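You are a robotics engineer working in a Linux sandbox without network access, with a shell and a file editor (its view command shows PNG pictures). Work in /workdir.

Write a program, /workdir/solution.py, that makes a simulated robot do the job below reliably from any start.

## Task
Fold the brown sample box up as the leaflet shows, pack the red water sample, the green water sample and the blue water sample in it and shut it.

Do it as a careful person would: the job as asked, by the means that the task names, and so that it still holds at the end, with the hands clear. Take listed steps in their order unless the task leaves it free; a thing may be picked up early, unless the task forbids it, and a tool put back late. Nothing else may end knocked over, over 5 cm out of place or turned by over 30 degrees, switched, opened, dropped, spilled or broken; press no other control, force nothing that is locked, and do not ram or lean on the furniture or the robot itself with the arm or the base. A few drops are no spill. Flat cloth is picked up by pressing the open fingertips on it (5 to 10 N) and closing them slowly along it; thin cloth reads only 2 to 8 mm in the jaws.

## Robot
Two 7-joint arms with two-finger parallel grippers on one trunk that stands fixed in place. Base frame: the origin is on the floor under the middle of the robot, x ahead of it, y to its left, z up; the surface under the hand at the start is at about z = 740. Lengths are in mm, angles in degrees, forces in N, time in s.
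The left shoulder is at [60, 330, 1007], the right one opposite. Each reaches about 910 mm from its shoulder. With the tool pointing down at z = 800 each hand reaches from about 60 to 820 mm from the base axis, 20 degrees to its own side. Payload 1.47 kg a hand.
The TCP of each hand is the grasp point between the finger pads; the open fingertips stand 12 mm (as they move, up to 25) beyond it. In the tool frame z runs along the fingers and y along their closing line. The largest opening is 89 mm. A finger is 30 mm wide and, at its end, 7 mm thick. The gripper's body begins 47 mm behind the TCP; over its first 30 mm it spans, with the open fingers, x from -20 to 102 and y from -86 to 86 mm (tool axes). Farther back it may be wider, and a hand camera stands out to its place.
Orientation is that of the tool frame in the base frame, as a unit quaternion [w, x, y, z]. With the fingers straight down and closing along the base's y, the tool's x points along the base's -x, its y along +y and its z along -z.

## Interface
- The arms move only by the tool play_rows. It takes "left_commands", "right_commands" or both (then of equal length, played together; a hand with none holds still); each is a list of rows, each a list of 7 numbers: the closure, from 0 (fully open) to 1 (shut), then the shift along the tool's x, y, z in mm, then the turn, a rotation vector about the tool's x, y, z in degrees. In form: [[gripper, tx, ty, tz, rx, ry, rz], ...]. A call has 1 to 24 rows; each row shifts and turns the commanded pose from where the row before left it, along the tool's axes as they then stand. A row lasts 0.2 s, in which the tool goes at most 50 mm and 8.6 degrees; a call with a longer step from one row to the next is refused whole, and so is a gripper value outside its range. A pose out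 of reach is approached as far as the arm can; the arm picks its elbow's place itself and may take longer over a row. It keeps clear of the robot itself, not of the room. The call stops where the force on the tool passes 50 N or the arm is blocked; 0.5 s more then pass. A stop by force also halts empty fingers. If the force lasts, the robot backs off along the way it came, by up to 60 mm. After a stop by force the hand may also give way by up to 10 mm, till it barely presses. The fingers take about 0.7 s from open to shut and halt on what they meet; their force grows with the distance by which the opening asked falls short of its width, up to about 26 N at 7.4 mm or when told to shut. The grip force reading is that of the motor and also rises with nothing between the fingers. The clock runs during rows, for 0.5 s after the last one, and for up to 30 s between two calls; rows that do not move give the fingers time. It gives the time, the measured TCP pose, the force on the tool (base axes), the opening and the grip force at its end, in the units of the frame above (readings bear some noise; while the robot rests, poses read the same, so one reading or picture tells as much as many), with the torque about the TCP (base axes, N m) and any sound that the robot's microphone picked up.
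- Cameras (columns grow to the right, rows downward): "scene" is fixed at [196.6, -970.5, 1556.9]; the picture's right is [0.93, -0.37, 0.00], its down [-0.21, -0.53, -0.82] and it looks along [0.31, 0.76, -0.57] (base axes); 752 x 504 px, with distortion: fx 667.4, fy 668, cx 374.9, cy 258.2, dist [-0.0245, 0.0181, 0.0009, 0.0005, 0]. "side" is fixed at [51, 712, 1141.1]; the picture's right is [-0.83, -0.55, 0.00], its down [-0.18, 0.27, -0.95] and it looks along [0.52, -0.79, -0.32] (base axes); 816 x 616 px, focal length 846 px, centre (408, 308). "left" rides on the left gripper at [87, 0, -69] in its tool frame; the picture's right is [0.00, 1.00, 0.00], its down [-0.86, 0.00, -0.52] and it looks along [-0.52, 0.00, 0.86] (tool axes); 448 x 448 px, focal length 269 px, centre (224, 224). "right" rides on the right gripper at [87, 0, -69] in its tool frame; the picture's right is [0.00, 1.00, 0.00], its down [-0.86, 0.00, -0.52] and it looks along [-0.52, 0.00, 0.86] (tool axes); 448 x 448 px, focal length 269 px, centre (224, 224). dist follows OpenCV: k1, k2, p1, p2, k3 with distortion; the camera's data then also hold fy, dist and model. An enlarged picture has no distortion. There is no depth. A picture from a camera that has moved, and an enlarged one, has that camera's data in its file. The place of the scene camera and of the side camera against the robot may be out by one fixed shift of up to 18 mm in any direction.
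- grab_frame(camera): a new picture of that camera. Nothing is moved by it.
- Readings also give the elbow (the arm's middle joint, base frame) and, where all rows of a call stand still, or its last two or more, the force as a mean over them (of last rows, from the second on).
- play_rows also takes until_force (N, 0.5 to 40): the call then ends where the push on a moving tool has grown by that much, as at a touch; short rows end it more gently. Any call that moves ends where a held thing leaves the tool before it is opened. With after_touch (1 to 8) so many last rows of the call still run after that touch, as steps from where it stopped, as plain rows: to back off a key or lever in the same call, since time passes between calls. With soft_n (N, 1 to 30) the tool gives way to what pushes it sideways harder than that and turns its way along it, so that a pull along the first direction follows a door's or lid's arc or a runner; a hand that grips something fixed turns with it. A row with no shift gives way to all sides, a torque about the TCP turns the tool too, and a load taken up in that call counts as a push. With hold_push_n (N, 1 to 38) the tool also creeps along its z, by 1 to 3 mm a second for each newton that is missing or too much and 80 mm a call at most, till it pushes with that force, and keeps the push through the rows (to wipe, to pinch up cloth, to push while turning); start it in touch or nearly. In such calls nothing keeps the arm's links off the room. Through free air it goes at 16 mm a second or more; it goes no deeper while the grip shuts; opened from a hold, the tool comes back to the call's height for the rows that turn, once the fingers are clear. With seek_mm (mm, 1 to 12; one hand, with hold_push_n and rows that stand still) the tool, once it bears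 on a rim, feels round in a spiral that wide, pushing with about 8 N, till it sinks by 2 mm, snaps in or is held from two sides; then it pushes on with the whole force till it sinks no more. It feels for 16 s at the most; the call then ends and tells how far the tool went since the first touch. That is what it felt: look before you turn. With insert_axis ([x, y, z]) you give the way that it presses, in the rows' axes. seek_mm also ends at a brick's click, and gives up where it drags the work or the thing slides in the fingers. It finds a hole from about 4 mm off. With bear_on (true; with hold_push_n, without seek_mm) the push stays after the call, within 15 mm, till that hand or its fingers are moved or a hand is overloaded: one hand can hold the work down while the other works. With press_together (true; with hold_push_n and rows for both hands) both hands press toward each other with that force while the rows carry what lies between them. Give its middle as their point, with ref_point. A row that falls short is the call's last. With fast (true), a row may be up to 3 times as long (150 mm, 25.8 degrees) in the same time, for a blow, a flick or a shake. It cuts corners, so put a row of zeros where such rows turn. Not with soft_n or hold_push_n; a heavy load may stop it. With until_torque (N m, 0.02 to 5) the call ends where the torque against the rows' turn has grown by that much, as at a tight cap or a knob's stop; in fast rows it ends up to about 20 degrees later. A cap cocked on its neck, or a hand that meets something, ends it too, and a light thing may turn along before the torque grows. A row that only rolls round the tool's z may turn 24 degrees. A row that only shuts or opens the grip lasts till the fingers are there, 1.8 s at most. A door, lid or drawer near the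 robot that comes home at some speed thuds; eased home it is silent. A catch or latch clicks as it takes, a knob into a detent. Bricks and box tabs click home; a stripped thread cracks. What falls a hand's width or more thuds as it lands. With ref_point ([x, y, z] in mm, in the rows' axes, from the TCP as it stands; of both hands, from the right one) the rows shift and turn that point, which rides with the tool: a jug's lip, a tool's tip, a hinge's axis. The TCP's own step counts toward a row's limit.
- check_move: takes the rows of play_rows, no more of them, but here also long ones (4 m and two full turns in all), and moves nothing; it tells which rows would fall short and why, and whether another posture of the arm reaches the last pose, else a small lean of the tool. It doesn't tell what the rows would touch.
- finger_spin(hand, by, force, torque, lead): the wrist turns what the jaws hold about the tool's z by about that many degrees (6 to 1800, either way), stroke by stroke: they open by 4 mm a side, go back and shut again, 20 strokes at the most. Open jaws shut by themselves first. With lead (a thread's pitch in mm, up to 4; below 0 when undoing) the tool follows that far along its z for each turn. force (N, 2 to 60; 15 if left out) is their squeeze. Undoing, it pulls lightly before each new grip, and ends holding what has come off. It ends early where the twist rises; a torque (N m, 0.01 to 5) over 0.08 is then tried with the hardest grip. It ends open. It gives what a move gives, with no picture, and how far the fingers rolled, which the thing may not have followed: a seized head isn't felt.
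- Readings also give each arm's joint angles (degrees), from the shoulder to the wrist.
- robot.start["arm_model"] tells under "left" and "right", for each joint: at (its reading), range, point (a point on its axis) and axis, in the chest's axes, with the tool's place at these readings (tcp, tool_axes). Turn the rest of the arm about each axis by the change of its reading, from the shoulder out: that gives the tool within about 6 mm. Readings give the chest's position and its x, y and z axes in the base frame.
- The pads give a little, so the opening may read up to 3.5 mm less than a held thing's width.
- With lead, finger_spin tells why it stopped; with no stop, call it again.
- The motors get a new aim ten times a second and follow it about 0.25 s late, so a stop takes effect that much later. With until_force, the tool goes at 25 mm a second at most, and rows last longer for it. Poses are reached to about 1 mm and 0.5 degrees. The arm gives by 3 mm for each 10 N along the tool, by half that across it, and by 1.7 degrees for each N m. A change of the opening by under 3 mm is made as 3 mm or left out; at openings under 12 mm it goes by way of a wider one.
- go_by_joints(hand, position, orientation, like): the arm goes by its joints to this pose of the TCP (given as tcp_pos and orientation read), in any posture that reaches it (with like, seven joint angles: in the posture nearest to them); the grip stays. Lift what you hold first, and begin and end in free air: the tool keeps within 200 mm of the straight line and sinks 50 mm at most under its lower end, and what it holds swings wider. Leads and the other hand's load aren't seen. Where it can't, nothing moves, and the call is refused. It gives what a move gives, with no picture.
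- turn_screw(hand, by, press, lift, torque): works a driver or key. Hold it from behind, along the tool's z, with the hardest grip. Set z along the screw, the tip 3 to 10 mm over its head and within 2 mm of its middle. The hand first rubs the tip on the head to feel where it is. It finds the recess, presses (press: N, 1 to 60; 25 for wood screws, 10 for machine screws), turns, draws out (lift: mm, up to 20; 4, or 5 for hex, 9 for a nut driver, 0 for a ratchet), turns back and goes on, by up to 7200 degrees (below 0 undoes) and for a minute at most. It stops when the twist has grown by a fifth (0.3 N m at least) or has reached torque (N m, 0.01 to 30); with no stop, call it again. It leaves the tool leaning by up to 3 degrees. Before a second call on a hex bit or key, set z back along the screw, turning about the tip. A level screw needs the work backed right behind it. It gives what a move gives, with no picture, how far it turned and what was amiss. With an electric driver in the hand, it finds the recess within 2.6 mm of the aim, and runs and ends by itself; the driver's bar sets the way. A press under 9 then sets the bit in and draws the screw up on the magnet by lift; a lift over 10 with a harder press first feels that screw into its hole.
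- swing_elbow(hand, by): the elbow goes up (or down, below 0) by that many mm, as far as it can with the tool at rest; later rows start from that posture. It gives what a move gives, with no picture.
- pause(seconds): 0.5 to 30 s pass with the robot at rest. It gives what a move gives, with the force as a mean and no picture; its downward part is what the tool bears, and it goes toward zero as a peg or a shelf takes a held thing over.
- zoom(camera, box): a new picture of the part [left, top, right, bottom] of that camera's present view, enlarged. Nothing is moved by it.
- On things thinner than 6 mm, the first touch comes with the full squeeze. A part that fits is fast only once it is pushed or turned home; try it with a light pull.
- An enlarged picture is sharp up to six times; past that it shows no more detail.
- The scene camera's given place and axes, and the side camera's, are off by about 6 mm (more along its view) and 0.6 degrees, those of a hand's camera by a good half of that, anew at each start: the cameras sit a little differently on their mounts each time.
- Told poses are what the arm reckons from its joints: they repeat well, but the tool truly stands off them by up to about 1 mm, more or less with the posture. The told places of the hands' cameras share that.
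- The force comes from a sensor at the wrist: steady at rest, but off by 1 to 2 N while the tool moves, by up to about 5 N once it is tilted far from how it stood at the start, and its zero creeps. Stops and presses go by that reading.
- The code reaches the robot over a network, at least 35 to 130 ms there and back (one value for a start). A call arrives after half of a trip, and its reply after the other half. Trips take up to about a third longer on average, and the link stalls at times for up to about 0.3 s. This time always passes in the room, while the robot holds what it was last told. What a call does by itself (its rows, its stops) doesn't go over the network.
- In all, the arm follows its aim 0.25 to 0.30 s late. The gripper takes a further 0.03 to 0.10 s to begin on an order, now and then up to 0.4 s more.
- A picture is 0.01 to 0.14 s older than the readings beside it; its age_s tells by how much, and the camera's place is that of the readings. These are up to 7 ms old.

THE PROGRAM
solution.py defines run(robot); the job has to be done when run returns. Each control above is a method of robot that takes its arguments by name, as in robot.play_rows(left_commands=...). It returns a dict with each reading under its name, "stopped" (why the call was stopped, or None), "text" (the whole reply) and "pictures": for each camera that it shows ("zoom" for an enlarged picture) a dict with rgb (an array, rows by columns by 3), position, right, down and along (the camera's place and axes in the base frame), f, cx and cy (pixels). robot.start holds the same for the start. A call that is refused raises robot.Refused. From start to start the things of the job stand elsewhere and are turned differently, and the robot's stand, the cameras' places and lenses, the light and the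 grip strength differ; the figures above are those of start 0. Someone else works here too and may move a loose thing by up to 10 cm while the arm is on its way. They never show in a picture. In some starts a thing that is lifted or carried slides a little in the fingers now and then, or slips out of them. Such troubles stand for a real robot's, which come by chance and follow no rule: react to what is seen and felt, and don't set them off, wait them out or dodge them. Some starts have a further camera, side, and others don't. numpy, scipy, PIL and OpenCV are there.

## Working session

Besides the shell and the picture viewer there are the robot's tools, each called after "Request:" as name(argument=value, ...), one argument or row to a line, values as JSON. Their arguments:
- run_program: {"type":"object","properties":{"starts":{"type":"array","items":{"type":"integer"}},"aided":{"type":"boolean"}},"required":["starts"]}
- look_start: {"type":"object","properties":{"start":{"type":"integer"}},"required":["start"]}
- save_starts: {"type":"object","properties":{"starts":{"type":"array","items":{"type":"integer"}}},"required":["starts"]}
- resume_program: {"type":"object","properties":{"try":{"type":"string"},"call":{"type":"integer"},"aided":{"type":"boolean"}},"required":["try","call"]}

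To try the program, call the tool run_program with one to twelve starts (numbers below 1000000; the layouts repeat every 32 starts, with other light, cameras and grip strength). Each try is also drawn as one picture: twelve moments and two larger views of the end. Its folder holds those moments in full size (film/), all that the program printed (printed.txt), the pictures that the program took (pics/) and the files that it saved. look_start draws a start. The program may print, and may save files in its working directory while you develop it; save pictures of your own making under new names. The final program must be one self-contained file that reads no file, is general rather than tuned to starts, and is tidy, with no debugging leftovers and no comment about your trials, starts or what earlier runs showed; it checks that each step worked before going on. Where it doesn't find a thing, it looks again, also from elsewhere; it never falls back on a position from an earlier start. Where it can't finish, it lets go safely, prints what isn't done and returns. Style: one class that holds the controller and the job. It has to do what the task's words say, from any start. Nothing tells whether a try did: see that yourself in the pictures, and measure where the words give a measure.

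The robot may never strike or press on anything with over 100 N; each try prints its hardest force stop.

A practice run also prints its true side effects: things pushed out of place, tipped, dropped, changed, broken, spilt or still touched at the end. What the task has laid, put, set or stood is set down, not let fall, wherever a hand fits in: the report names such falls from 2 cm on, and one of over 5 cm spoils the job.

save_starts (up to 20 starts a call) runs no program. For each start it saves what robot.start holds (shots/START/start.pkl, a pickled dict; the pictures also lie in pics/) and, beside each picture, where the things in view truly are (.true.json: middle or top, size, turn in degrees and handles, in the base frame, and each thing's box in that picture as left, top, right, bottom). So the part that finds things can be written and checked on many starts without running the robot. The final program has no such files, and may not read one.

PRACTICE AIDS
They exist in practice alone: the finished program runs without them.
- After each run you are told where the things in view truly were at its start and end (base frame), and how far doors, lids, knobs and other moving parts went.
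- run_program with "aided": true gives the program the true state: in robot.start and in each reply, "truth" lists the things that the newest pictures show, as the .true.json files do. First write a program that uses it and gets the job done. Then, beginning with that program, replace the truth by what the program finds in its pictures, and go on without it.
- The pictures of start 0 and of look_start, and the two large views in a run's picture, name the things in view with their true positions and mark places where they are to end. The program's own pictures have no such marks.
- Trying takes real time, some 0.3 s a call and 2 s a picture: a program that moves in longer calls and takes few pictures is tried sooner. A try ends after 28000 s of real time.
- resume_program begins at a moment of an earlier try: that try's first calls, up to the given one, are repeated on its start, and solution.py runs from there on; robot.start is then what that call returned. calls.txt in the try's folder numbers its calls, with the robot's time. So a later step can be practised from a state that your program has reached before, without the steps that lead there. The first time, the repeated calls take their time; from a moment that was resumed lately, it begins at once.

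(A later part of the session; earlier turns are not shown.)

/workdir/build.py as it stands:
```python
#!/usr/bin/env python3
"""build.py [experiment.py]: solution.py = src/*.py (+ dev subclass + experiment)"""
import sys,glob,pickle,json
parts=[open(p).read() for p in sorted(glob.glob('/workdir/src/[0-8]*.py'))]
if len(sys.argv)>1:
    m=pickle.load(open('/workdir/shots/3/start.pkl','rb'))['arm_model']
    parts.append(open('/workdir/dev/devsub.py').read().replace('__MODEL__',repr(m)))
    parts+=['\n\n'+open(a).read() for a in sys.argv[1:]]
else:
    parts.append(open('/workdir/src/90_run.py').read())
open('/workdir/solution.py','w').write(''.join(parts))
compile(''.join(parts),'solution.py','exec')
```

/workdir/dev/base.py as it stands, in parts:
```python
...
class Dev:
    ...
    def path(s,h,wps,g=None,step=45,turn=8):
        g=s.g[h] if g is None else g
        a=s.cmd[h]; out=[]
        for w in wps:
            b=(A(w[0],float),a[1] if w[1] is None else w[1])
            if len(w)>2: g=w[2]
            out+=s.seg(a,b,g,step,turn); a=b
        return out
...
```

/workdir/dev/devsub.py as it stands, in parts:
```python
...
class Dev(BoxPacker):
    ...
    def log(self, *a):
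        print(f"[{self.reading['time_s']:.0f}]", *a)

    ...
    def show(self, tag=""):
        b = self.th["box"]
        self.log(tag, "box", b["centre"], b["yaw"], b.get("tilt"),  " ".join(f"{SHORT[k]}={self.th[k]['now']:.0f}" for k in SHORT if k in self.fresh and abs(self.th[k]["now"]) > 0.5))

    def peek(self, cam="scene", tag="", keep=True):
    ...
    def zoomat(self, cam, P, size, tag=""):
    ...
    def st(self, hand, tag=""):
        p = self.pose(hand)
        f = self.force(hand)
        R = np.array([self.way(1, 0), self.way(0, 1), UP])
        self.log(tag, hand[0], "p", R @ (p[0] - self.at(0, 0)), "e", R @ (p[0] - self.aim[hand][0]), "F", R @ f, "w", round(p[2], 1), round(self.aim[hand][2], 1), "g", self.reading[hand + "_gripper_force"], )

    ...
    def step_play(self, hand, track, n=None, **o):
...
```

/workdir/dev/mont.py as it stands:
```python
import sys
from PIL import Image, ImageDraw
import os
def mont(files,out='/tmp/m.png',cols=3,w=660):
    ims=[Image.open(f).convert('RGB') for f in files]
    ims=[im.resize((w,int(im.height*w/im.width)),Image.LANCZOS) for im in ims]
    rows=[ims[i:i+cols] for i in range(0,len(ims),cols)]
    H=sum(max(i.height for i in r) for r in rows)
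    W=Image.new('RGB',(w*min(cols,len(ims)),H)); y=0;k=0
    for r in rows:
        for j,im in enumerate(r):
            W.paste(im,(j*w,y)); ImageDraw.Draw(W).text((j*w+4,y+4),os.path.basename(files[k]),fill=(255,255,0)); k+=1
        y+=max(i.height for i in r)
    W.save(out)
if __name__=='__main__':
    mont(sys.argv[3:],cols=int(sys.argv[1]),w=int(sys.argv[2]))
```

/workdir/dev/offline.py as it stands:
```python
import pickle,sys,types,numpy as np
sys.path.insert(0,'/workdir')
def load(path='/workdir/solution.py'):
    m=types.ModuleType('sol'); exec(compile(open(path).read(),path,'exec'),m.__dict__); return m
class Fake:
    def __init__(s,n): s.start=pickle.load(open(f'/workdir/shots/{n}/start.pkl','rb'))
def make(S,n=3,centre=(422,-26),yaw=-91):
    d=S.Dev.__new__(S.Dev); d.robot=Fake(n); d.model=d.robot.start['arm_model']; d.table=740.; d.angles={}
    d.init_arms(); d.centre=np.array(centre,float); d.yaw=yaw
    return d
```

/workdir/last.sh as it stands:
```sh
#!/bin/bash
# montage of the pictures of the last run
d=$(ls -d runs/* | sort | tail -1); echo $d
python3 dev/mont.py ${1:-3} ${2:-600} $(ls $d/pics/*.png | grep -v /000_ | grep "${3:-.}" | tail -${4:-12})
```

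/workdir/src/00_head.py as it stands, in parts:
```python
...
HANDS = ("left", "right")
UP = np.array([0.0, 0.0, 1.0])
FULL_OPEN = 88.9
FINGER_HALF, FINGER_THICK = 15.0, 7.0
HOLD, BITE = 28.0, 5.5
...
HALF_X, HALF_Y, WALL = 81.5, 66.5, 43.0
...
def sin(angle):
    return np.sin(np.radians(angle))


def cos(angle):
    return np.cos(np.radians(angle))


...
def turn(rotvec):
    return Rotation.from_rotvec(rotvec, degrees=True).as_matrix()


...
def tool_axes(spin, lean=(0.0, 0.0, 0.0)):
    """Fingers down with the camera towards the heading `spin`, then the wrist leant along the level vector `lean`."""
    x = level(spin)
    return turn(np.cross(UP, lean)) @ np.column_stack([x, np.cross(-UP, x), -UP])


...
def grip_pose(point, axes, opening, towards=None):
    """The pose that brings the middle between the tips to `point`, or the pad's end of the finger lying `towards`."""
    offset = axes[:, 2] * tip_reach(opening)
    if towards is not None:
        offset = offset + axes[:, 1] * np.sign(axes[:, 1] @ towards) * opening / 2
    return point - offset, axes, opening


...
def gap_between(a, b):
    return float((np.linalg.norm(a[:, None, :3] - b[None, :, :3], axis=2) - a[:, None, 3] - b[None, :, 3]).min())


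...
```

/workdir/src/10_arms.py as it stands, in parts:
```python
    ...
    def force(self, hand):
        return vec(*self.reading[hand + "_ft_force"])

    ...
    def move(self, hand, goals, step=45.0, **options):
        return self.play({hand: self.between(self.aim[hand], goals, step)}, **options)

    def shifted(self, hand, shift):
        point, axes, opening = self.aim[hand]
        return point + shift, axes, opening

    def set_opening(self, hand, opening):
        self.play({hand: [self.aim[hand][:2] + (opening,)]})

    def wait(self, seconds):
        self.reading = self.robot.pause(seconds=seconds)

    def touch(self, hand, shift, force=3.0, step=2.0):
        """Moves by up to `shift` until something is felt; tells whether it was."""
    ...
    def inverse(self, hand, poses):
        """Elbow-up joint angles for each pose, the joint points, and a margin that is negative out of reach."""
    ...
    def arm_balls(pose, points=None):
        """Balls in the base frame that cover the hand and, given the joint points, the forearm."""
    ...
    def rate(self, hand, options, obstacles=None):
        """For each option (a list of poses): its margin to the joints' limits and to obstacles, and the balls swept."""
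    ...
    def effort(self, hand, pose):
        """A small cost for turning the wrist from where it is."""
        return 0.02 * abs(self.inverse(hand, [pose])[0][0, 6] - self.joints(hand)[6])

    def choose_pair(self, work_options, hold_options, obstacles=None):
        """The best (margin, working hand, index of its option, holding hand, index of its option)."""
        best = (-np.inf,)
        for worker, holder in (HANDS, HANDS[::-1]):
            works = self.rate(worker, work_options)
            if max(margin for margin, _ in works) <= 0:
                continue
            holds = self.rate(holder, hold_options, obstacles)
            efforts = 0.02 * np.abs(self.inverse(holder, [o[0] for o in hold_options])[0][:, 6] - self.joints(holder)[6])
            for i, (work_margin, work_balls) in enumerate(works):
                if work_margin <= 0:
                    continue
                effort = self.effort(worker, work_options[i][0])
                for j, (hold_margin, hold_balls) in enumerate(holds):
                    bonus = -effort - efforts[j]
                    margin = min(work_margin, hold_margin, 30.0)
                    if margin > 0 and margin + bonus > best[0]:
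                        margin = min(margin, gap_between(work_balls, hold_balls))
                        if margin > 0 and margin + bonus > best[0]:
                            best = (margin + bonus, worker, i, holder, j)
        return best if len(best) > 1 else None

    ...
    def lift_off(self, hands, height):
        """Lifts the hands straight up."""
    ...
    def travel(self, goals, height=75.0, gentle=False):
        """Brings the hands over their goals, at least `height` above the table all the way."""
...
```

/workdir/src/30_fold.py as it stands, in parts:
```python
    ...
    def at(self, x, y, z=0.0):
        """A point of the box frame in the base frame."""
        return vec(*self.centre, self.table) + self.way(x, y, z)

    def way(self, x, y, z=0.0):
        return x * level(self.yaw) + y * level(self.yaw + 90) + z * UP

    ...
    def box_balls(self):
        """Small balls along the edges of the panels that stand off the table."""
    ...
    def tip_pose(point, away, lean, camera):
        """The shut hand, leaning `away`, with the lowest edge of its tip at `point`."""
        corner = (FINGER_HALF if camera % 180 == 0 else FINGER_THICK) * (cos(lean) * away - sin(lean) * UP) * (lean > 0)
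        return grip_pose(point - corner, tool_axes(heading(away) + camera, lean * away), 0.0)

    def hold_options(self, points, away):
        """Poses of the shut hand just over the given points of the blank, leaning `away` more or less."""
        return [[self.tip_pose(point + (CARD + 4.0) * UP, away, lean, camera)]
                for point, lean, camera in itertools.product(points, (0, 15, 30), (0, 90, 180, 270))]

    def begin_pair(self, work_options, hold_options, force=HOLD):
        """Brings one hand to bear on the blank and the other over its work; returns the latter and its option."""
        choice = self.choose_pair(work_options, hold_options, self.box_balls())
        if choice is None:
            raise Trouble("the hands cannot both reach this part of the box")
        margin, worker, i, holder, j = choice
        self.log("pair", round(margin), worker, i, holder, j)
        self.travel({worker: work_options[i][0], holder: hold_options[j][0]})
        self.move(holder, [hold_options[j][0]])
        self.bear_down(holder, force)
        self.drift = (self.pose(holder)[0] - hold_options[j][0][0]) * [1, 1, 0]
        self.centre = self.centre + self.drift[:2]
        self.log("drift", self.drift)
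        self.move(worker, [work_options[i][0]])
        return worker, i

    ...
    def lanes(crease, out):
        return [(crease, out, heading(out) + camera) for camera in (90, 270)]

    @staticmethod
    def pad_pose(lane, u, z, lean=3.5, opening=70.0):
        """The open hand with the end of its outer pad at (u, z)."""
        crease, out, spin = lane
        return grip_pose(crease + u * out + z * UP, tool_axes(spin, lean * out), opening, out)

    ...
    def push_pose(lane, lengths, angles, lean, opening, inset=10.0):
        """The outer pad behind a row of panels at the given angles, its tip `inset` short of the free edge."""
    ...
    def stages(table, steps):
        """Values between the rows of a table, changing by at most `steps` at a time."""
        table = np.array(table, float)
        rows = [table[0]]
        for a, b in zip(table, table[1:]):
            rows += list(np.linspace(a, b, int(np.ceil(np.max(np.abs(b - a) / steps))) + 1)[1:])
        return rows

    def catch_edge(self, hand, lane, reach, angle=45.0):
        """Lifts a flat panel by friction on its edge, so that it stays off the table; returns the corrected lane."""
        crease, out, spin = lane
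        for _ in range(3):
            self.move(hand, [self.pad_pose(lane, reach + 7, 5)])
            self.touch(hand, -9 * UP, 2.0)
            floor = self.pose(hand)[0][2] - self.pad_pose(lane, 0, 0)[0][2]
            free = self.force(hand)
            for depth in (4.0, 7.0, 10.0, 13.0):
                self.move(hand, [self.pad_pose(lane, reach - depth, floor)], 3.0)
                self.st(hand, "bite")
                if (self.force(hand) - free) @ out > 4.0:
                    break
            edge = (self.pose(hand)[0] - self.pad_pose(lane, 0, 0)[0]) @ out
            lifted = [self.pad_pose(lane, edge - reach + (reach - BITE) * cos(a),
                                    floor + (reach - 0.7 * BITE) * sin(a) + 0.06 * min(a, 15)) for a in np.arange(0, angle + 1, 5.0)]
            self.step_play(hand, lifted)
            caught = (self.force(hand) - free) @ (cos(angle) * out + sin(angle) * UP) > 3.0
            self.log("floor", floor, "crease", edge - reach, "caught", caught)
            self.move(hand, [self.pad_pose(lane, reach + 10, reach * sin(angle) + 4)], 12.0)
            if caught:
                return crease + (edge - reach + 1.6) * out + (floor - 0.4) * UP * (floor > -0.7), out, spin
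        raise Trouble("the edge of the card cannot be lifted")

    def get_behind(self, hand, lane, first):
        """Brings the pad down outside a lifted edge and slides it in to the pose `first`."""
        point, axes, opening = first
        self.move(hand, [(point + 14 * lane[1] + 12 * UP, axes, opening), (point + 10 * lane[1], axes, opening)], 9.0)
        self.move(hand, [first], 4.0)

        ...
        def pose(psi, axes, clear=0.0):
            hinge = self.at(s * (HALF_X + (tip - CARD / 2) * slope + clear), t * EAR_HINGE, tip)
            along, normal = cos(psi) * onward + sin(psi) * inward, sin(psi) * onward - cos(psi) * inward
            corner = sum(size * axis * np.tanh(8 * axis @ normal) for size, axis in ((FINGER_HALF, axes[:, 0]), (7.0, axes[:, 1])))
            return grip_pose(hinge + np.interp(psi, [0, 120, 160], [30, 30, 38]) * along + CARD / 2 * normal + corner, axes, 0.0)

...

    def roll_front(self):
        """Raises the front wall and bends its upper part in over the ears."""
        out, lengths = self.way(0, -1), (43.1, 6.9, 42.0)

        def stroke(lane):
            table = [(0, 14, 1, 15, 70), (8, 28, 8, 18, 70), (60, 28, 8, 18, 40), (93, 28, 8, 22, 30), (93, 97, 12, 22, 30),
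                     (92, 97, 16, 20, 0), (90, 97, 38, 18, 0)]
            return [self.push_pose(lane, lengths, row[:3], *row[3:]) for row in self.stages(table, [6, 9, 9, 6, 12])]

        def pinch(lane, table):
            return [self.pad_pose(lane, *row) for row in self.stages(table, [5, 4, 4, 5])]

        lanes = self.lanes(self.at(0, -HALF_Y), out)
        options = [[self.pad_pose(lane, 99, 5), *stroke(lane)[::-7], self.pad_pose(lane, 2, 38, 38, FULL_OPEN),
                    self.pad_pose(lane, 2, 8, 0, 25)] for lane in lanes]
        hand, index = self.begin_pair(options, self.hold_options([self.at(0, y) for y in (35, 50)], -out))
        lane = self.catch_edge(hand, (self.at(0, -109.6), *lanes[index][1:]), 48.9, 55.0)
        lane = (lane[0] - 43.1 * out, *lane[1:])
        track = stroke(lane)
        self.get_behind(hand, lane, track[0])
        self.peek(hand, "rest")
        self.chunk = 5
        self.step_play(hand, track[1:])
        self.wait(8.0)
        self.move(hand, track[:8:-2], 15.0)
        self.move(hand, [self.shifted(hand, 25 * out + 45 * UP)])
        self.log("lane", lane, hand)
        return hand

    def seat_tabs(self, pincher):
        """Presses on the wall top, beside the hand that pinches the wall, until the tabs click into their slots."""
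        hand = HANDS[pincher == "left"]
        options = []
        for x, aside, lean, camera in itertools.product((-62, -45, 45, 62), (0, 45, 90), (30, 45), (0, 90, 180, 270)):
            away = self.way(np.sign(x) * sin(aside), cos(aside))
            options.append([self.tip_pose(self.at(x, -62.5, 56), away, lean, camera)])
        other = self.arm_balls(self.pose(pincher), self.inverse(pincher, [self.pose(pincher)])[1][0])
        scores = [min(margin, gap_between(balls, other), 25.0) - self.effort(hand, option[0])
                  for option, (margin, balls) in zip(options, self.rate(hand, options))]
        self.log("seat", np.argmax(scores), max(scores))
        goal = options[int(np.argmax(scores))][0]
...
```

View /tmp/m.png

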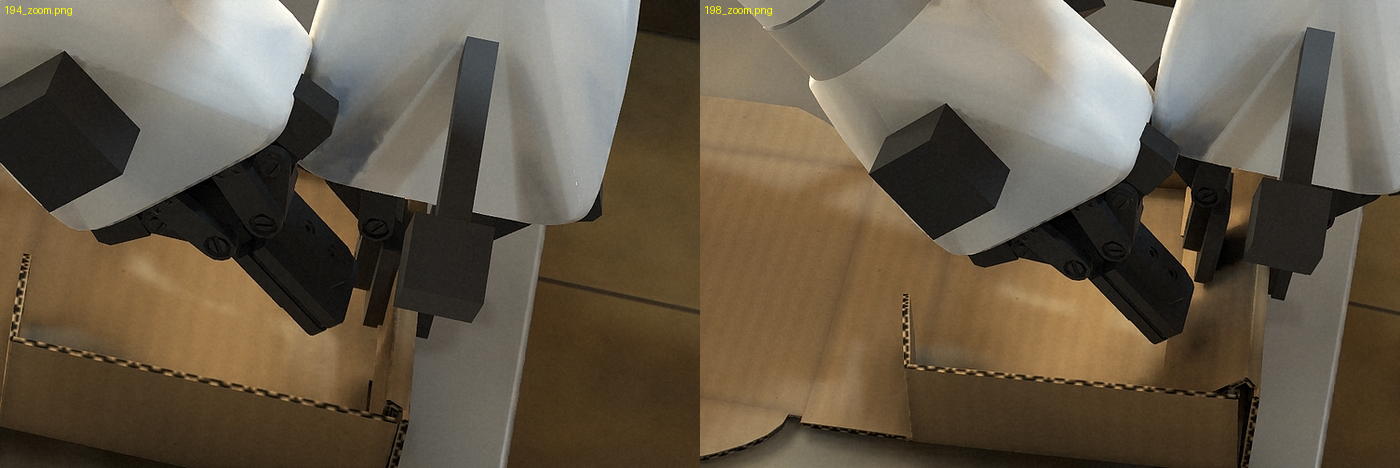

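```bash
cd /workdir; python3 - <<'EOF'
s=open('/workdir/src/30_fold.py').read()
a=s.index('    def roll_front(self)')
s=s[:a]+'''    def roll_front(self):
        """Raises the front wall, rolls its inner part down over the ears and seats the tabs."""
        out, lengths = self.way(0, -1), (43.1, 6.9, 42.0)

        def bend(lane):
            table = [(0, 14, 1, 15, 70), (8, 28, 8, 18, 70), (60, 28, 8, 18, 40), (93, 28, 8, 22, 30), (93, 97, 12, 22, 30),
                     (92, 97, 16, 20, 0), (90, 97, 34, 18, 0)]
            return [self.push_pose(lane, lengths, row[:3], *row[3:]) for row in self.stages(table, [6, 9, 9, 6, 12])]

        def pinch(lane, x):
            table = [(40, 22, 20, FULL_OPEN), (20, 26, 28, FULL_OPEN), (1.5, 38, 32, FULL_OPEN), (1.5, 38, 32, 54),
                     (1.5, 28, 28, 47), (1.5, 16, 24, 40), (1.5, 13, 15, 30), (1.5, 12, 6, 17), (1.5, 12, 0, 4)]
            lane = (lane[0] + self.way(x, 0), *lane[1:])
            return [self.pad_pose(lane, *row) for row in self.stages(table, [6, 4, 5, 7])]

        def presses(x):
            return [[self.tip_pose(self.at(-1.2 * x, -62.5, 56), self.way(-np.sign(x) * sin(aside), cos(aside)), lean, camera)]
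                    for aside, lean, camera in itertools.product((50, 90), (15, 30), (0, 90, 180, 270))]

        plans = list(itertools.product(self.lanes(self.at(0, -HALF_Y), out), (-45, 45)))
        options = [[self.pad_pose(lane, 99, 5), *bend(lane)[::-7], *pinch(lane, x)[::-9][::-1]] for lane, x in plans]
        hand, index = self.begin_pair(options, self.hold_options([self.at(0, y) for y in (35, 50)], -out),
                                      then=[presses(x) for _, x in plans])
        lane, x = plans[index]
        lane = self.catch_edge(hand, (self.at(0, -109.6), *lane[1:]), 48.9, 55.0)
        lane = (lane[0] - 43.1 * out, *lane[1:])
        track = bend(lane)
        self.get_behind(hand, lane, track[0])
        self.peek(hand, "rest")
        self.step_play(hand, track[1:])
        self.wait(3.0)
        self.move(hand, track[:8:-2], 15.0)
        track = pinch(lane, x)
        point, axes, opening = track[0]
        self.move(hand, [self.shifted(hand, 25 * out + 35 * UP), (point + 15 * out + 65 * UP, axes, opening)], 25.0)
        self.move(hand, [track[0]], 20.0)
        self.chunk = 6
        self.step_play(hand, track[1:] + track[-1:] * 2)
        self.seat_tabs(hand, presses(x))
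        self.step_play(hand, [self.pose(hand)[:2] + (24.0,)])
        self.lift_off(HANDS, 70.0)
        return hand

    def seat_tabs(self, pincher, options):
        """Presses on the wall top, beside the hand that pinches the wall, until the tabs click into their slots."""
        hand = HANDS[pincher == "left"]
        scores = self.beside(hand, options, pincher, self.pose(pincher))
        self.log("seat", np.argmax(scores), max(scores))
        goal = options[int(np.argmax(scores))][0]
        self.travel({hand: goal}, 65.0)
        self.move(hand, [goal], 10.0)
        self.touch(hand, -14 * UP, 3.0)
        for _ in range(4):
            self.move(hand, [self.shifted(hand, -3.5 * UP)], 2.0)
            self.st(hand, "press")
            heard = "click" in self.reading["text"]
            self.peek(pincher)
            if heard:
                break
        self.lift_off([hand], 70.0)
'''
s=s.replace("def begin_pair(self, work_options, hold_options, force=HOLD):","def begin_pair(self, work_options, hold_options, force=HOLD, then=None):")
s=s.replace("self.choose_pair(work_options, hold_options, self.box_balls())","self.choose_pair(work_options, hold_options, self.box_balls(), then)")
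s=s.replace('''            free = self.force(hand)
            for depth in (4.0, 7.0, 10.0, 13.0):''','''            floor += 0.8 if floor < -0.7 else -0.4
            free = self.force(hand)
            for depth in (5.0, 8.0, 11.0, 14.0):''').replace("@ out > 4.0:","@ out > 5.5:").replace("(floor - 0.4) * UP * (floor > -0.7)","floor * UP")
open('/workdir/src/30_fold.py','w').write(s)
s=open('/workdir/src/10_arms.py').read()
s=s.replace('''    def choose_pair(self, work_options, hold_options, obstacles=None):
        """The best (margin, working hand, index of its option, holding hand, index of its option)."""''','''    def beside(self, hand, options, other, pose):
        """A score for each option of a hand while the other one stands at `pose`."""
        obstacle = self.arm_balls(pose, self.inverse(other, [pose])[1][0])
        return [min(margin, gap_between(balls, obstacle) - 8, 25.0) - self.effort(hand, option[0])
                for option, (margin, balls) in zip(options, self.rate(hand, options))]

    def choose_pair(self, work_options, hold_options, obstacles=None, then=None):
        """The best (margin, working hand, index of its option, holding hand, index of its option).

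        `then` lists for each work option the options of which the holding hand needs one at the work's end."""''')
s=s.replace('''                if work_margin <= 0:
                    continue
                effort''','''                if work_margin > 0 and then:
                    work_margin = min(work_margin, max(self.beside(holder, then[i], worker, work_options[i][-1])))
                if work_margin <= 0:
                    continue
                effort''')
open('/workdir/src/10_arms.py','w').write(s)
EOF
cat > exp/e1.py <<'EOF'
def run(robot):
    d = Dev(robot)
    d.angles.update({'left side':80,'right side':80,**{f'{a} {b} ear':87 for a in('left','right') for b in('front','back')}})
    d.show()
    d.peeking = True
    hand = d.roll_front()
    d.peek(hand, "free", keep=False)
    d.zoomat("scene", d.at(0, 0, 20), 300)
EOF
python3 build.py exp/e1.py
cat > /tmp/t.py <<'EOF'
import sys,time; sys.path.insert(0,'/workdir/dev')
from offline import *
S=load(); d=make(S)
d.angles={'left side':80,'right side':80,**{f'{a} {b} ear':87 for a in('left','right') for b in('front','back')}}
def bp(work,hold,force=0,then=None):
    t=time.time(); c=d.choose_pair(work,hold,d.box_balls(),then); print(c,time.time()-t)
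    print(np.round(d.beside(c[3],then[c[2]],c[1],work[c[2]][-1])))
    raise SystemExit
d.begin_pair=bp
d.roll_front()
EOF
python3 /tmp/t.py
```

```text
None 0.4360182285308838
Traceback (most recent call last):
  File "/tmp/t.py", line 10, in <module>
    d.roll_front()
    ~~~~~~~~~~~~^^
  File "/workdir/solution.py", line 645, in roll_front
    hand, index = self.begin_pair(options, self.hold_options([self.at(0, y) for y in (35, 50)], -out),
                  ~~~~~~~~~~~~~~~^^^^^^^^^^^^^^^^^^^^^^^^^^^^^^^^^^^^^^^^^^^^^^^^^^^^^^^^^^^^^^^^^^^^^
                                  then=[presses(x) for _, x in plans])
                                  ^^^^^^^^^^^^^^^^^^^^^^^^^^^^^^^^^^^^
  File "/tmp/t.py", line 7, in bp
    print(np.round(d.beside(c[3],then[c[2]],c[1],work[c[2]][-1])))
                            ~^^^
TypeError: 'NoneType' object is not subscriptable
```

```bash
cd /workdir; cat > /tmp/t.py <<'EOF'
import sys,time; sys.path.insert(0,'/workdir/dev')
from offline import *
S=load(); d=make(S)
d.angles={'left side':80,'right side':80,**{f'{a} {b} ear':87 for a in('left','right') for b in('front','back')}}
def bp(work,hold,force=0,then=None):
    for w,h in (S.HANDS,S.HANDS[::-1]):
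        W=d.rate(w,work); H=d.rate(h,hold,d.box_balls())
        for i in range(len(work)):
            print(w,i,round(W[i][0]),max(min(m,round(S.gap_between(W[i][1],b))) for m,b in H),np.round(d.beside(h,then[i],w,work[i][-1])))
    raise SystemExit
d.begin_pair=bp
d.roll_front()
EOF
python3 /tmp/t.py
```

```text
left 0 36 19 [-32. -34. -29. -38. -23. -27. -19. -30. -32. -35. -45. -33. -22. -27. -18. -31.]
left 1 38 6 [-47. -42. -45. -45. -34. -31. -32. -34. -74. -73. -77. -77. -80. -80. -84. -84.]
left 2 -10 19 [-14. -21. -10. -25.  10.  -6.  -2. -10. -11. -30. -45. -28.  18.  -8. -10. -12.]
left 3 -10 6 [-47. -42. -45. -45. -34. -31. -32. -34. -74. -73. -77. -77. -80. -80. -84. -84.]
right 0 -10 6 [-45. -43. -43. -39. -35. -38. -33. -35. -73. -75. -76. -71. -86. -89. -90. -85.]
right 1 -10 19 [-14. -25. -10. -21.  10. -10.  -3.  -6. -11. -28. -45. -30.  18. -12. -10.  -8.]
right 2 30 6 [-45. -43. -43. -40. -35. -38. -33. -35. -73. -75. -76. -71. -86. -89. -90. -85.]
right 3 29 19 [-32. -38. -29. -34. -23. -30. -19. -27. -32. -32. -45. -35. -22. -31. -18. -27.]
```

```bash
cd /workdir; python3 - <<'EOF'
s=open('/workdir/src/30_fold.py').read()
s=s.replace('''    def pad_pose(lane, u, z, lean=3.5, opening=70.0):
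        """The open hand with the end of its outer pad at (u, z)."""
        crease, out, spin = lane
        return grip_pose(crease + u * out + z * UP, tool_axes(spin, lean * out), opening, out)''','''    def pad_pose(lane, u, z, lean=3.5, opening=70.0, aside=0.0):
        """The open hand with the end of its outer pad at (u, z), leaning outwards and along the crease."""
        crease, out, spin = lane
        axes = turn(-aside * out) @ tool_axes(spin)
        low = (FINGER_HALF - 3.0) * abs(sin(aside))
        return grip_pose(crease + u * out + (z + low) * UP, turn(np.cross(UP, lean * out)) @ axes, opening, out)''')
s=s.replace("return [self.pad_pose(lane, *row) for row in self.stages(table, [6, 4, 5, 7])]","return [self.pad_pose(lane, *row, 20.0 * np.sign(x)) for row in self.stages(table, [6, 4, 5, 7])]")
s=s.replace("itertools.product((50, 90), (15, 30), (0, 90, 180, 270))","itertools.product((50, 90), (20, 35, 50), (0, 90, 180, 270))")
open('/workdir/src/30_fold.py','w').write(s)
EOF
python3 build.py exp/e1.py; python3 /tmp/t.py; cat > /tmp/t2.py <<'EOF'
import sys,time; sys.path.insert(0,'/workdir/dev')
from offline import *
S=load(); d=make(S,yaw=-90)
l=d.lanes(d.at(0,-66.5),d.way(0,-1))[0]
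print(d.way(1,0), -d.pad_pose(l,0,0,0,10,20)[1][:,2])
EOF
python3 /tmp/t2.py
```

```text
left 0 20 19 [  3.  -8.   6. -12.  21.   9.  16.   5.  22.  23.  25.  20.  13. -15.  -5. -13.  21.   9.  12.   5.  22.  23.  25.  20.]
left 1 38 4 [ -55.  -50.  -53.  -53.  -48.  -47.  -46.  -50.  -82.  -90.  -80.  -94.  -88.  -87.  -91.  -90. -100. -100. -104. -103. -100.  -97. -104. -101.]
left 2 -10 19 [ 21.  23.  11.  19.  21.  23.  25.  20.  22.  23.  25.  20.  20.  22. -13.  -4.  21.  23.  24.  19.  22.  23.  25.  20.]
left 3 -10 4 [ -55.  -50.  -53.  -53.  -48.  -47.  -46.  -50.  -82.  -90.  -80.  -94.  -88.  -86.  -91.  -90. -100. -100. -104. -103. -100.  -97. -104. -101.]
right 0 -10 -5 [ -60.  -60.  -58.  -57.  -65.  -75.  -63.  -71.  -70.  -82.  -68.  -78.  -88.  -89.  -92.  -85. -113. -108. -117. -104.  -76.  -70.  -79.  -66.]
right 1 -10 19 [ 21.  16.  11.  23.  21.  20.  25.  23.  22.  20.  25.  23.  20.   0. -13.  22.  21.  19.  24.  23.  21.  20.  25.  23.]
right 2 30 -5 [ -60.  -60.  -58.  -57.  -65.  -75.  -63.  -71.  -70.  -82.  -68.  -78.  -88.  -89.  -92.  -85. -113. -108. -117. -104.  -76.  -70.  -79.  -66.]
right 3 13 19 [  3. -12.   6.  -8.  21.   5.  16.   9.  22.  20.  25.  23.  13. -13.  -5. -15.  21.   5.  12.   9.  21.  20.  25.  23.]
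[ 0. -1.  0.] [-0.  -0.3  0.9]
```

Request:
resume_program(
  try="runs/026_start3",
  call=85,
  aided=true,
)

```text
start 3: the program ran to its end; ended at 223 s after 52 calls; force stops 0; side effects: sample box front is still touched; sample box roll is still touched; sample box inner is still touched; picture: runs/030_start3/film.png
truly, at the start (base frame, mm): brown sample box middle [411.0, -29.0, 741.0], turned -90.0 degrees; red water sample middle [525.0, -215.0, 754.0], turned 37.0 degrees; brown sample box inside top [412.0, -29.0, 743.0], turned -90.0 degrees; green water sample middle [722.0, -172.0, 754.0], turned 161.0 degrees; blue water sample middle [650.0, 210.0, 754.0], turned 4.0 degrees; brown sample box right side middle [411.0, -132.0, 741.0], turned to 0.0 degrees (shut 90.0, open 0.0); brown sample box right back ear middle [498.0, -132.0, 741.0], turned to 0.0 degrees (shut 90.0, open 0.0); brown sample box right front ear middle [320.0, -132.0, 741.0], turned to -0.0 degrees (shut 90.0, open 0.0); brown sample box left side middle [411.0, 74.0, 741.0], turned to 0.0 degrees (shut 90.0, open 0.0); brown sample box left front ear middle [320.0, 74.0, 741.0], turned to -0.0 degrees (shut 90.0, open 0.0); brown sample box right lid wing middle [585.0, -122.0, 741.0], turned to 0.0 degrees (shut 90.0, open 0.0); brown sample box left back ear middle [498.0, 74.0, 741.0], turned to 0.0 degrees (shut 90.0, open 0.0); brown sample box front wall middle [322.0, -29.0, 741.0], turned to -0.0 degrees (shut 90.0, open 0.0); brown sample box back wall middle [499.0, -29.0, 741.0], turned to -0.0 degrees (shut 90.0, open 0.0); brown sample box wall top middle [298.0, -29.0, 741.0], turned to -0.0 degrees (shut 90.0, open 0.0); brown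 sample box inner wall middle [273.0, -29.0, 741.0], turned to -0.0 degrees (shut 90.0, open 0.0)
truly, at the end (base frame, mm): brown sample box middle [423.0, -17.0, 778.0], turned -91.0 degrees; red water sample middle [525.0, -215.0, 754.0], turned 37.0 degrees; brown sample box inside top [424.0, -17.0, 779.0], turned -91.0 degrees; green water sample middle [722.0, -172.0, 754.0], turned 161.0 degrees; blue water sample middle [650.0, 210.0, 754.0], turned 4.0 degrees; brown sample box left front ear middle [361.0, 30.0, 818.0], turned to 89.4 degrees (shut 90.0, open 0.0); brown sample box right front ear middle [359.0, -76.0, 786.0], turned to 89.4 degrees (shut 90.0, open 0.0); brown sample box wall top middle [359.0, -29.0, 824.0], turned to 52.3 degrees (shut 90.0, open 0.0); brown sample box inner wall middle [371.0, -25.0, 808.0], turned to 101.4 degrees (shut 90.0, open 0.0); brown sample box front wall middle [356.0, -22.0, 802.0], turned to 87.8 degrees (shut 90.0, open 0.0); brown sample box left side middle [425.0, 56.0, 822.0], turned to 87.5 degrees (shut 90.0, open 0.0); brown sample box right side middle [422.0, -102.0, 775.0], turned to 87.5 degrees (shut 90.0, open 0.0); brown sample box left back ear middle [490.0, 31.0, 814.0], turned to 86.3 degrees (shut 90.0, open 0.0); brown sample box right back ear middle [486.0, -80.0, 780.0], turned to 87.6 degrees (shut 90.0, open 0.0); brown sample box back wall middle [511.0, -18.0, 775.0], turned to 1.2 degrees (shut 90.0, open 0.0); brown sample box left lid wing middle [599.0, 69.0, 801.0], turned to 0.3 degrees (shut 90.0, open 0.0)
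truly, parts that move: brown sample box right side turns from 90 (shut) to 0 (open) degrees: 0 at the start, 0 to 88.2 on the way, 87.5 at the end; brown sample box right back ear turns from 90 (shut) to 0 (open) degrees: 0 at the start, 0 to 87.8 on the way, 87.6 at the end; brown sample box right front ear turns from 90 (shut) to 0 (open) degrees: -0 at the start, -0 to 101.9 on the way, 89.4 at the end; brown sample box left side turns from 90 (shut) to 0 (open) degrees: 0 at the start, 0 to 88.2 on the way, 87.5 at the end; brown sample box left front ear turns from 90 (shut) to 0 (open) degrees: -0 at the start, -0 to 101.7 on the way, 89.4 at the end; brown sample box right lid wing turns from 90 (shut) to 0 (open) degrees: 0 at the start, 0 to 0.3 on the way, 0.3 at the end; brown sample box left back ear turns from 90 (shut) to 0 (open) degrees: 0 at the start, 0 to 86.5 on the way, 86.3 at the end; brown sample box front wall turns from 90 (shut) to 0 (open) degrees: -0 at the start, -0.1 to 91.8 on the way, 87.8 at the end
6873843420355565 crease -4.137806292226465 caught True
[181] rest box [428.0, -24.0, 741.0] -91.0 0 Ls=77 Rs=78 Lf=87 Rf=89 Lb=86 Rb=88 B=17
[188] row99 l p [  0.9 -26.   58.1] e [0.9 9.6 7.4] F [ 0.9 11.6  8.3] w 0.0 0.0 g 22.7
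[188]  box [428.0, -24.0, 741.0] -91.0 0 Ls=81 Rs=81 Lf=89 Rf=89 Lb=86 Rb=88 A=88 B=18 C=99
[200] row6 l p [-49.  -41.6  68.2] e [0.1 0.3 0.5] F [-0.3 -2.4 -0.9] w 88.9 88.9 g 0.1
[200]  box [428.0, -24.0, 741.0] -91.0 0 Ls=83 Rs=83 Lf=87 Rf=88 Lb=86 Rb=88 A=76 B=18 C=56
[202] row12 l p [-51.8 -49.6  74.9] e [0.3 0.3 0.7] F [-0.2 -3.6 -1.2] w 61.2 61.0 g 1.3
[202]  box [428.0, -24.0, 741.0] -91.0 0 Ls=82 Rs=82 Lf=96 Rf=96 Lb=86 Rb=88 A=91 B=18 C=56 D=1
[205] STOP stopped in row 6 (left hand): the held thing left the tool; the commanded pose is now the measured one
[206] row18 l p [-51.3 -54.6  57.1] e [1.8 1.2 4.3] F [-1.3 -7.  11.1] w 43.8 42.3 g 3.4
[206]  box [428.0, -24.0, 741.0] -91.0 0 Ls=82 Rs=82 Lf=101 Rf=102 Lb=86 Rb=88 A=92 B=26 C=78 D=1
[208] row24 l p [-51.2 -55.   45.5] e [2.3 6.4 6.2] F [ 1.7  3.7 12.1] w 22.8 10.5 g 22.2
[208]  box [429.0, -24.0, 741.0] -91.0 0 Ls=85 Rs=85 Lf=89 Rf=89 Lb=86 Rb=88 A=89 B=43 C=111 D=1
[209] row30 l p [-51.5 -59.   41.3] e [1.9 4.4 2.6] F [2.5 1.8 5.5] w 10.5 4.0 g 17.4
[209]  box [429.0, -24.0, 741.0] -91.0 0 Ls=87 Rs=87 Lf=90 Rf=90 Lb=86 Rb=88 A=91 B=54 C=123 D=1
[209] seat 9 24.681087176454945
[217] press r p [ 65.5 -53.2  68.9] e [0.1 0.  3.6] F [ 1.4 -1.9  7.5] w 0.0 0.0 g 22.6
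[217]  box [428.0, -23.0, 742.0] -91.0 0 Ls=88 Rs=88 Lf=90 Rf=90 Lb=86 Rb=88 A=91 B=60 C=120
[218] press r p [ 65.5 -53.   68.8] e [0.1 0.2 7. ] F [ 2.9 -4.1 16.2] w 0.0 0.0 g 22.7
[218]  box [428.0, -23.0, 741.0] -91.0 0 Ls=88 Rs=88 Lf=90 Rf=90 Lb=86 Rb=88 A=91 B=60 C=119
[219] press r p [ 65.6 -52.9  68.6] e [ 0.2  0.3 10.3] F [ 3.6 -5.8 25.8] w 0.0 0.0 g 22.3
[219]  box [428.0, -23.0, 741.0] -91.0 0 Ls=88 Rs=88 Lf=90 Rf=90 Lb=86 Rb=88 A=91 B=61 C=119
[220] press r p [ 65.8 -52.2  67.7] e [ 0.4  1.  12.9] F [ 4.4 -6.5 31.1] w 0.0 0.0 g 22.1
[220]  box [428.0, -22.0, 742.0] -91.0 0 Ls=88 Rs=88 Lf=90 Rf=90 Lb=86 Rb=88 A=90 B=70 C=110
[222] row6 l p [-50.8 -57.4  42.7] e [0.9 3.1 2. ] F [ 0.1  0.  -0.1] w 24.5 24.0 g 1.5
[222]  box [425.0, -24.0, 742.0] -90.0 0 Ls=88 Rs=88 Lf=89 Rf=89 Lb=86 Rb=88 A=88 B=54 C=102
[223] free box [423.0, -17.0, 778.0] -91.0 17 Ls=88 Rs=88 Lf=89 Rf=89 Lb=86 Rb=88 A=88 B=52 C=101 D=1
[223]  box [423.0, -17.0, 778.0] -91.0 17 Ls=88 Rs=88 Lf=89 Rf=89 Lb=86 Rb=88 A=88 B=52 C=101 D=1
```

```bash
cd /workdir; cat $(ls -d runs/* | tail -1)/printed.txt | cut -c1-170 | head -24; ./last.sh 2 700 zoom 4
```

```text
[160]  box [422.0, -26.0, 741.0] -91.0 0 Ls=77 Rs=78 Lf=87 Rf=89 Lb=86 Rb=88
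[160] pair 17 left 0 right 21
[168] drift [ 2.5  2.1 -0. ]
[173] bite l p [   0.7 -122.4   19.6] e [ 0.7 -2.8 -0.5] F [-0.5 -6.1  0.1] w 71.0 70.0 g 2.4
[174] bite l p [   0.3 -120.6   19.8] e [ 0.3 -3.9 -0.3] F [-0.5 -8.2  0.3] w 71.8 70.0 g 4.0
[177] row99 l p [ -0.  -98.3  58.9] e [-0.  -1.7  1. ] F [-2.4 -6.5  3.8] w 71.8 70.0 g 3.3
[177]  box [428.0, -24.0, 741.0] -91.0 0 Ls=77 Rs=78 Lf=87 Rf=89 Lb=86 Rb=88 B=43 C=15
[177] floor -0.46873843420355565 crease -4.137806292226465 caught True
[181] rest box [428.0, -24.0, 741.0] -91.0 0 Ls=77 Rs=78 Lf=87 Rf=89 Lb=86 Rb=88 B=17
[188] row99 l p [  0.9 -26.   58.1] e [0.9 9.6 7.4] F [ 0.9 11.6  8.3] w 0.0 0.0 g 22.7
[188]  box [428.0, -24.0, 741.0] -91.0 0 Ls=81 Rs=81 Lf=89 Rf=89 Lb=86 Rb=88 A=88 B=18 C=99
[200] row6 l p [-49.  -41.6  68.2] e [0.1 0.3 0.5] F [-0.3 -2.4 -0.9] w 88.9 88.9 g 0.1
[200]  box [428.0, -24.0, 741.0] -91.0 0 Ls=83 Rs=83 Lf=87 Rf=88 Lb=86 Rb=88 A=76 B=18 C=56
[202] row12 l p [-51.8 -49.6  74.9] e [0.3 0.3 0.7] F [-0.2 -3.6 -1.2] w 61.2 61.0 g 1.3
[202]  box [428.0, -24.0, 741.0] -91.0 0 Ls=82 Rs=82 Lf=96 Rf=96 Lb=86 Rb=88 A=91 B=18 C=56 D=1
[205] STOP stopped in row 6 (left hand): the held thing left the tool; the commanded pose is now the measured one
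[206] row18 l p [-51.3 -54.6  57.1] e [1.8 1.2 4.3] F [-1.3 -7.  11.1] w 43.8 42.3 g 3.4
[206]  box [428.0, -24.0, 741.0] -91.0 0 Ls=82 Rs=82 Lf=101 Rf=102 Lb=86 Rb=88 A=92 B=26 C=78 D=1
[208] row24 l p [-51.2 -55.   45.5] e [2.3 6.4 6.2] F [ 1.7  3.7 12.1] w 22.8 10.5 g 22.2
[208]  box [429.0, -24.0, 741.0] -91.0 0 Ls=85 Rs=85 Lf=89 Rf=89 Lb=86 Rb=88 A=89 B=43 C=111 D=1
[209] row30 l p [-51.5 -59.   41.3] e [1.9 4.4 2.6] F [2.5 1.8 5.5] w 10.5 4.0 g 17.4
[209]  box [429.0, -24.0, 741.0] -91.0 0 Ls=87 Rs=87 Lf=90 Rf=90 Lb=86 Rb=88 A=91 B=54 C=123 D=1
[209] seat 9 24.681087176454945
[217] press r p [ 65.5 -53.2  68.9] e [0.1 0.  3.6] F [ 1.4 -1.9  7.5] w 0.0 0.0 g 22.6
runs/030_start3
```

```bash
cd /workdir; tail -22 runs/030_start3/calls.txt | tr '\n' ';'; cat > exp/e1.py <<'EOF'
def run(robot):
    d = Dev(robot)
    d.show()
    hand, pincher = "right", "left"
    d.aim[hand] = d.shifted(hand, -UP * 0.41 * d.force(hand)[2])
    d.st(hand); d.st(pincher)
    d.aim[pincher] = d.aim[pincher][:2] + (4.0,)
    d.set_opening(pincher, 7.5)
    d.st(hand); d.st(pincher); d.peek(pincher)
    for _ in range(3):
        if d.force(hand)[2] > 34:
            break
        d.move(hand, [d.shifted(hand, -2.5 * UP)], 2.0)
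        d.st(hand, "press")
        d.peek(pincher)
    d.set_opening(pincher, 30)
    d.st(hand); d.st(pincher); d.peek(pincher)
    d.zoomat("scene", d.at(0, -60, 20), 250)
    d.bearing.add(hand)
    d.lift_off([hand], 80)
    d.peek(pincher)
    d.lift_off([pincher], 80)
    d.peek(hand, "free")
    d.zoomat("scene", d.at(0, 0, 20), 300)
EOF
python3 build.py exp/e1.py
```

```text
116 207.8 s grab_frame;117 209.0 s play_rows;118 209.0 s grab_frame;119 211.2 s play_rows;120 213.1 s play_rows;121 213.9 s play_rows;122 215.7 s play_rows;123 216.7 s play_rows;124 216.8 s grab_frame;125 217.8 s play_rows;126 217.8 s grab_frame;127 218.8 s play_rows;128 218.8 s grab_frame;129 219.8 s play_rows;130 219.9 s grab_frame;131 220.7 s play_rows;132 222.0 s play_rows;133 222.1 s grab_frame;134 223.1 s play_rows;135 223.2 s grab_frame;136 223.2 s grab_frame;137 223.2 s zoom;
```

Request:
resume_program(
  try="runs/030_start3",
  call=130,
  aided=true,
)

```text
start 3: the program ran to its end; ended at 225 s after 13 calls; force stops 0; side effects: none; picture: runs/031_start3/film.png
truly, at the start (base frame, mm): brown sample box middle [411.0, -29.0, 741.0], turned -90.0 degrees; red water sample middle [525.0, -215.0, 754.0], turned 37.0 degrees; brown sample box inside top [412.0, -29.0, 743.0], turned -90.0 degrees; green water sample middle [722.0, -172.0, 754.0], turned 161.0 degrees; blue water sample middle [650.0, 210.0, 754.0], turned 4.0 degrees; brown sample box right side middle [411.0, -132.0, 741.0], turned to 0.0 degrees (shut 90.0, open 0.0); brown sample box right back ear middle [498.0, -132.0, 741.0], turned to 0.0 degrees (shut 90.0, open 0.0); brown sample box right front ear middle [320.0, -132.0, 741.0], turned to -0.0 degrees (shut 90.0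, open 0.0); brown sample box left side middle [411.0, 74.0, 741.0], turned to 0.0 degrees (shut 90.0, open 0.0); brown sample box left front ear middle [320.0, 74.0, 741.0], turned to -0.0 degrees (shut 90.0, open 0.0); brown sample box right lid wing middle [585.0, -122.0, 741.0], turned to 0.0 degrees (shut 90.0, open 0.0); brown sample box left back ear middle [498.0, 74.0, 741.0], turned to 0.0 degrees (shut 90.0, open 0.0); brown sample box front wall middle [322.0, -29.0, 741.0], turned to -0.0 degrees (shut 90.0, open 0.0); brown sample box back wall middle [499.0, -29.0, 741.0], turned to -0.0 degrees (shut 90.0, open 0.0); brown sample box wall top middle [298.0, -29.0, 741.0], turned to -0.0 degrees (shut 90.0, open 0.0); brown sample box inner wall middle [273.0, -29.0, 741.0], turned to -0.0 degrees (shut 90.0, open 0.0)
truly, at the end (base frame, mm): brown sample box middle [428.0, -22.0, 742.0], turned -91.0 degrees; red water sample middle [525.0, -215.0, 754.0], turned 37.0 degrees; brown sample box inside top [429.0, -22.0, 743.0], turned -91.0 degrees; green water sample middle [722.0, -172.0, 754.0], turned 161.0 degrees; blue water sample middle [650.0, 210.0, 754.0], turned 4.0 degrees; brown sample box right front ear middle [364.0, -76.0, 763.0], turned to 89.5 degrees (shut 90.0, open 0.0); brown sample box wall top middle [364.0, -22.0, 785.0], turned to 88.9 degrees (shut 90.0, open 0.0); brown sample box left front ear middle [365.0, 33.0, 763.0], turned to 89.5 degrees (shut 90.0, open 0.0); brown sample box right side middle [427.0, -104.0, 763.0], turned to 89.3 degrees (shut 90.0, open 0.0); brown sample box inner wall middle [368.0, -22.0, 763.0], turned to 90.1 degrees (shut 90.0, open 0.0); brown sample box front wall middle [361.0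, -21.0, 763.0], turned to 89.3 degrees (shut 90.0, open 0.0); brown sample box left side middle [429.0, 60.0, 763.0], turned to 89.3 degrees (shut 90.0, open 0.0); brown sample box right back ear middle [491.0, -80.0, 763.0], turned to 87.7 degrees (shut 90.0, open 0.0); brown sample box left back ear middle [493.0, 34.0, 763.0], turned to 86.4 degrees (shut 90.0, open 0.0); brown sample box back wall middle [516.0, -23.0, 742.0], turned to -0.2 degrees (shut 90.0, open 0.0); brown sample box right lid wing middle [601.0, -117.0, 742.0], turned to 0.3 degrees (shut 90.0, open 0.0)
truly, parts that move: brown sample box right side turns from 90 (shut) to 0 (open) degrees: 0 at the start, 0 to 89.3 on the way, 89.3 at the end; brown sample box right back ear turns from 90 (shut) to 0 (open) degrees: 0 at the start, 0 to 87.8 on the way, 87.7 at the end; brown sample box right front ear turns from 90 (shut) to 0 (open) degrees: -0 at the start, -0 to 101.9 on the way, 89.5 at the end; brown sample box left side turns from 90 (shut) to 0 (open) degrees: 0 at the start, 0 to 89.3 on the way, 89.3 at the end; brown sample box left front ear turns from 90 (shut) to 0 (open) degrees: -0 at the start, -0 to 101.7 on the way, 89.5 at the end; brown sample box right lid wing turns from 90 (shut) to 0 (open) degrees: 0 at the start, 0 to 0.3 on the way, 0.3 at the end; brown sample box left back ear turns from 90 (shut) to 0 (open) degrees: 0 at the start, 0 to 86.5 on the way, 86.4 at the end; brown sample box front wall turns from 90 (shut) to 0 (open) degrees: -0 at the start, -0.1 to 91.8 on the way, 89.3 at the end
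[220]  box [428.0, -22.0, 742.0] -91.0 0 Ls=88 Rs=88 Lf=90 Rf=90 Lb=86 Rb=88 A=90 B=70 C=110
[220]  r p [ 67.6 -55.7  67.7] e [ 0.   0.  12.7] F [ 4.3 -6.4 31. ] w 0.0 0.0 g 22.4
[220]  l p [-50.1 -63.6  40.1] e [0. 0. 0.] F [-0.8  2.2  0. ] w 9.4 9.4 g 16.3
[221]  r p [ 67.6 -55.5  67.5] e [-0.   0.2 12.5] F [ 4.  -5.8 30.2] w 0.0 0.0 g 22.6
[221]  l p [-50.1 -63.7  40.1] e [ 0.  -0.1  0. ] F [-1.   2.2  0.1] w 9.4 7.5 g 16.8
[221]  box [428.0, -22.0, 742.0] -91.0 0 Ls=88 Rs=88 Lf=90 Rf=90 Lb=86 Rb=88 A=90 B=73 C=107
[222] SOUND heard: click, click
[222] press r p [ 67.4 -54.9  66.8] e [-0.2  0.8 14.3] F [ 5.7 -6.4 34.7] w 0.0 0.0 g 22.8
[222]  box [428.0, -22.0, 742.0] -91.0 0 Ls=89 Rs=89 Lf=90 Rf=90 Lb=86 Rb=88 A=91 B=80 C=101
[223]  r p [ 67.5 -54.1  65.4] e [-0.1  1.6 12.9] F [ 4.6 -4.3 31. ] w 0.0 0.0 g 22.3
[223]  l p [-49.5 -63.8  41.2] e [ 0.6 -0.2  1.1] F [0.2 0.1 0.1] w 29.7 30 g 0.0
[223]  box [428.0, -22.0, 741.0] -91.0 0 Ls=89 Rs=89 Lf=90 Rf=90 Lb=86 Rb=88 A=91 B=90 C=91
[223]  box [428.0, -22.0, 741.0] -91.0 0 Ls=89 Rs=89 Lf=90 Rf=90 Lb=86 Rb=88 A=91 B=90 C=91
[224]  box [428.0, -22.0, 742.0] -91.0 0 Ls=89 Rs=89 Lf=90 Rf=90 Lb=86 Rb=88 A=89 B=89 C=90
[225] free box [428.0, -22.0, 742.0] -91.0 0 Ls=89 Rs=89 Lf=90 Rf=90 Lb=86 Rb=88 A=89 B=89 C=90
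[225]  box [428.0, -22.0, 742.0] -91.0 0 Ls=89 Rs=89 Lf=90 Rf=90 Lb=86 Rb=88 A=89 B=89 C=90
```

```bash
cd /workdir; ./last.sh 2 700 zoom 4
```

```text
runs/031_start3
```

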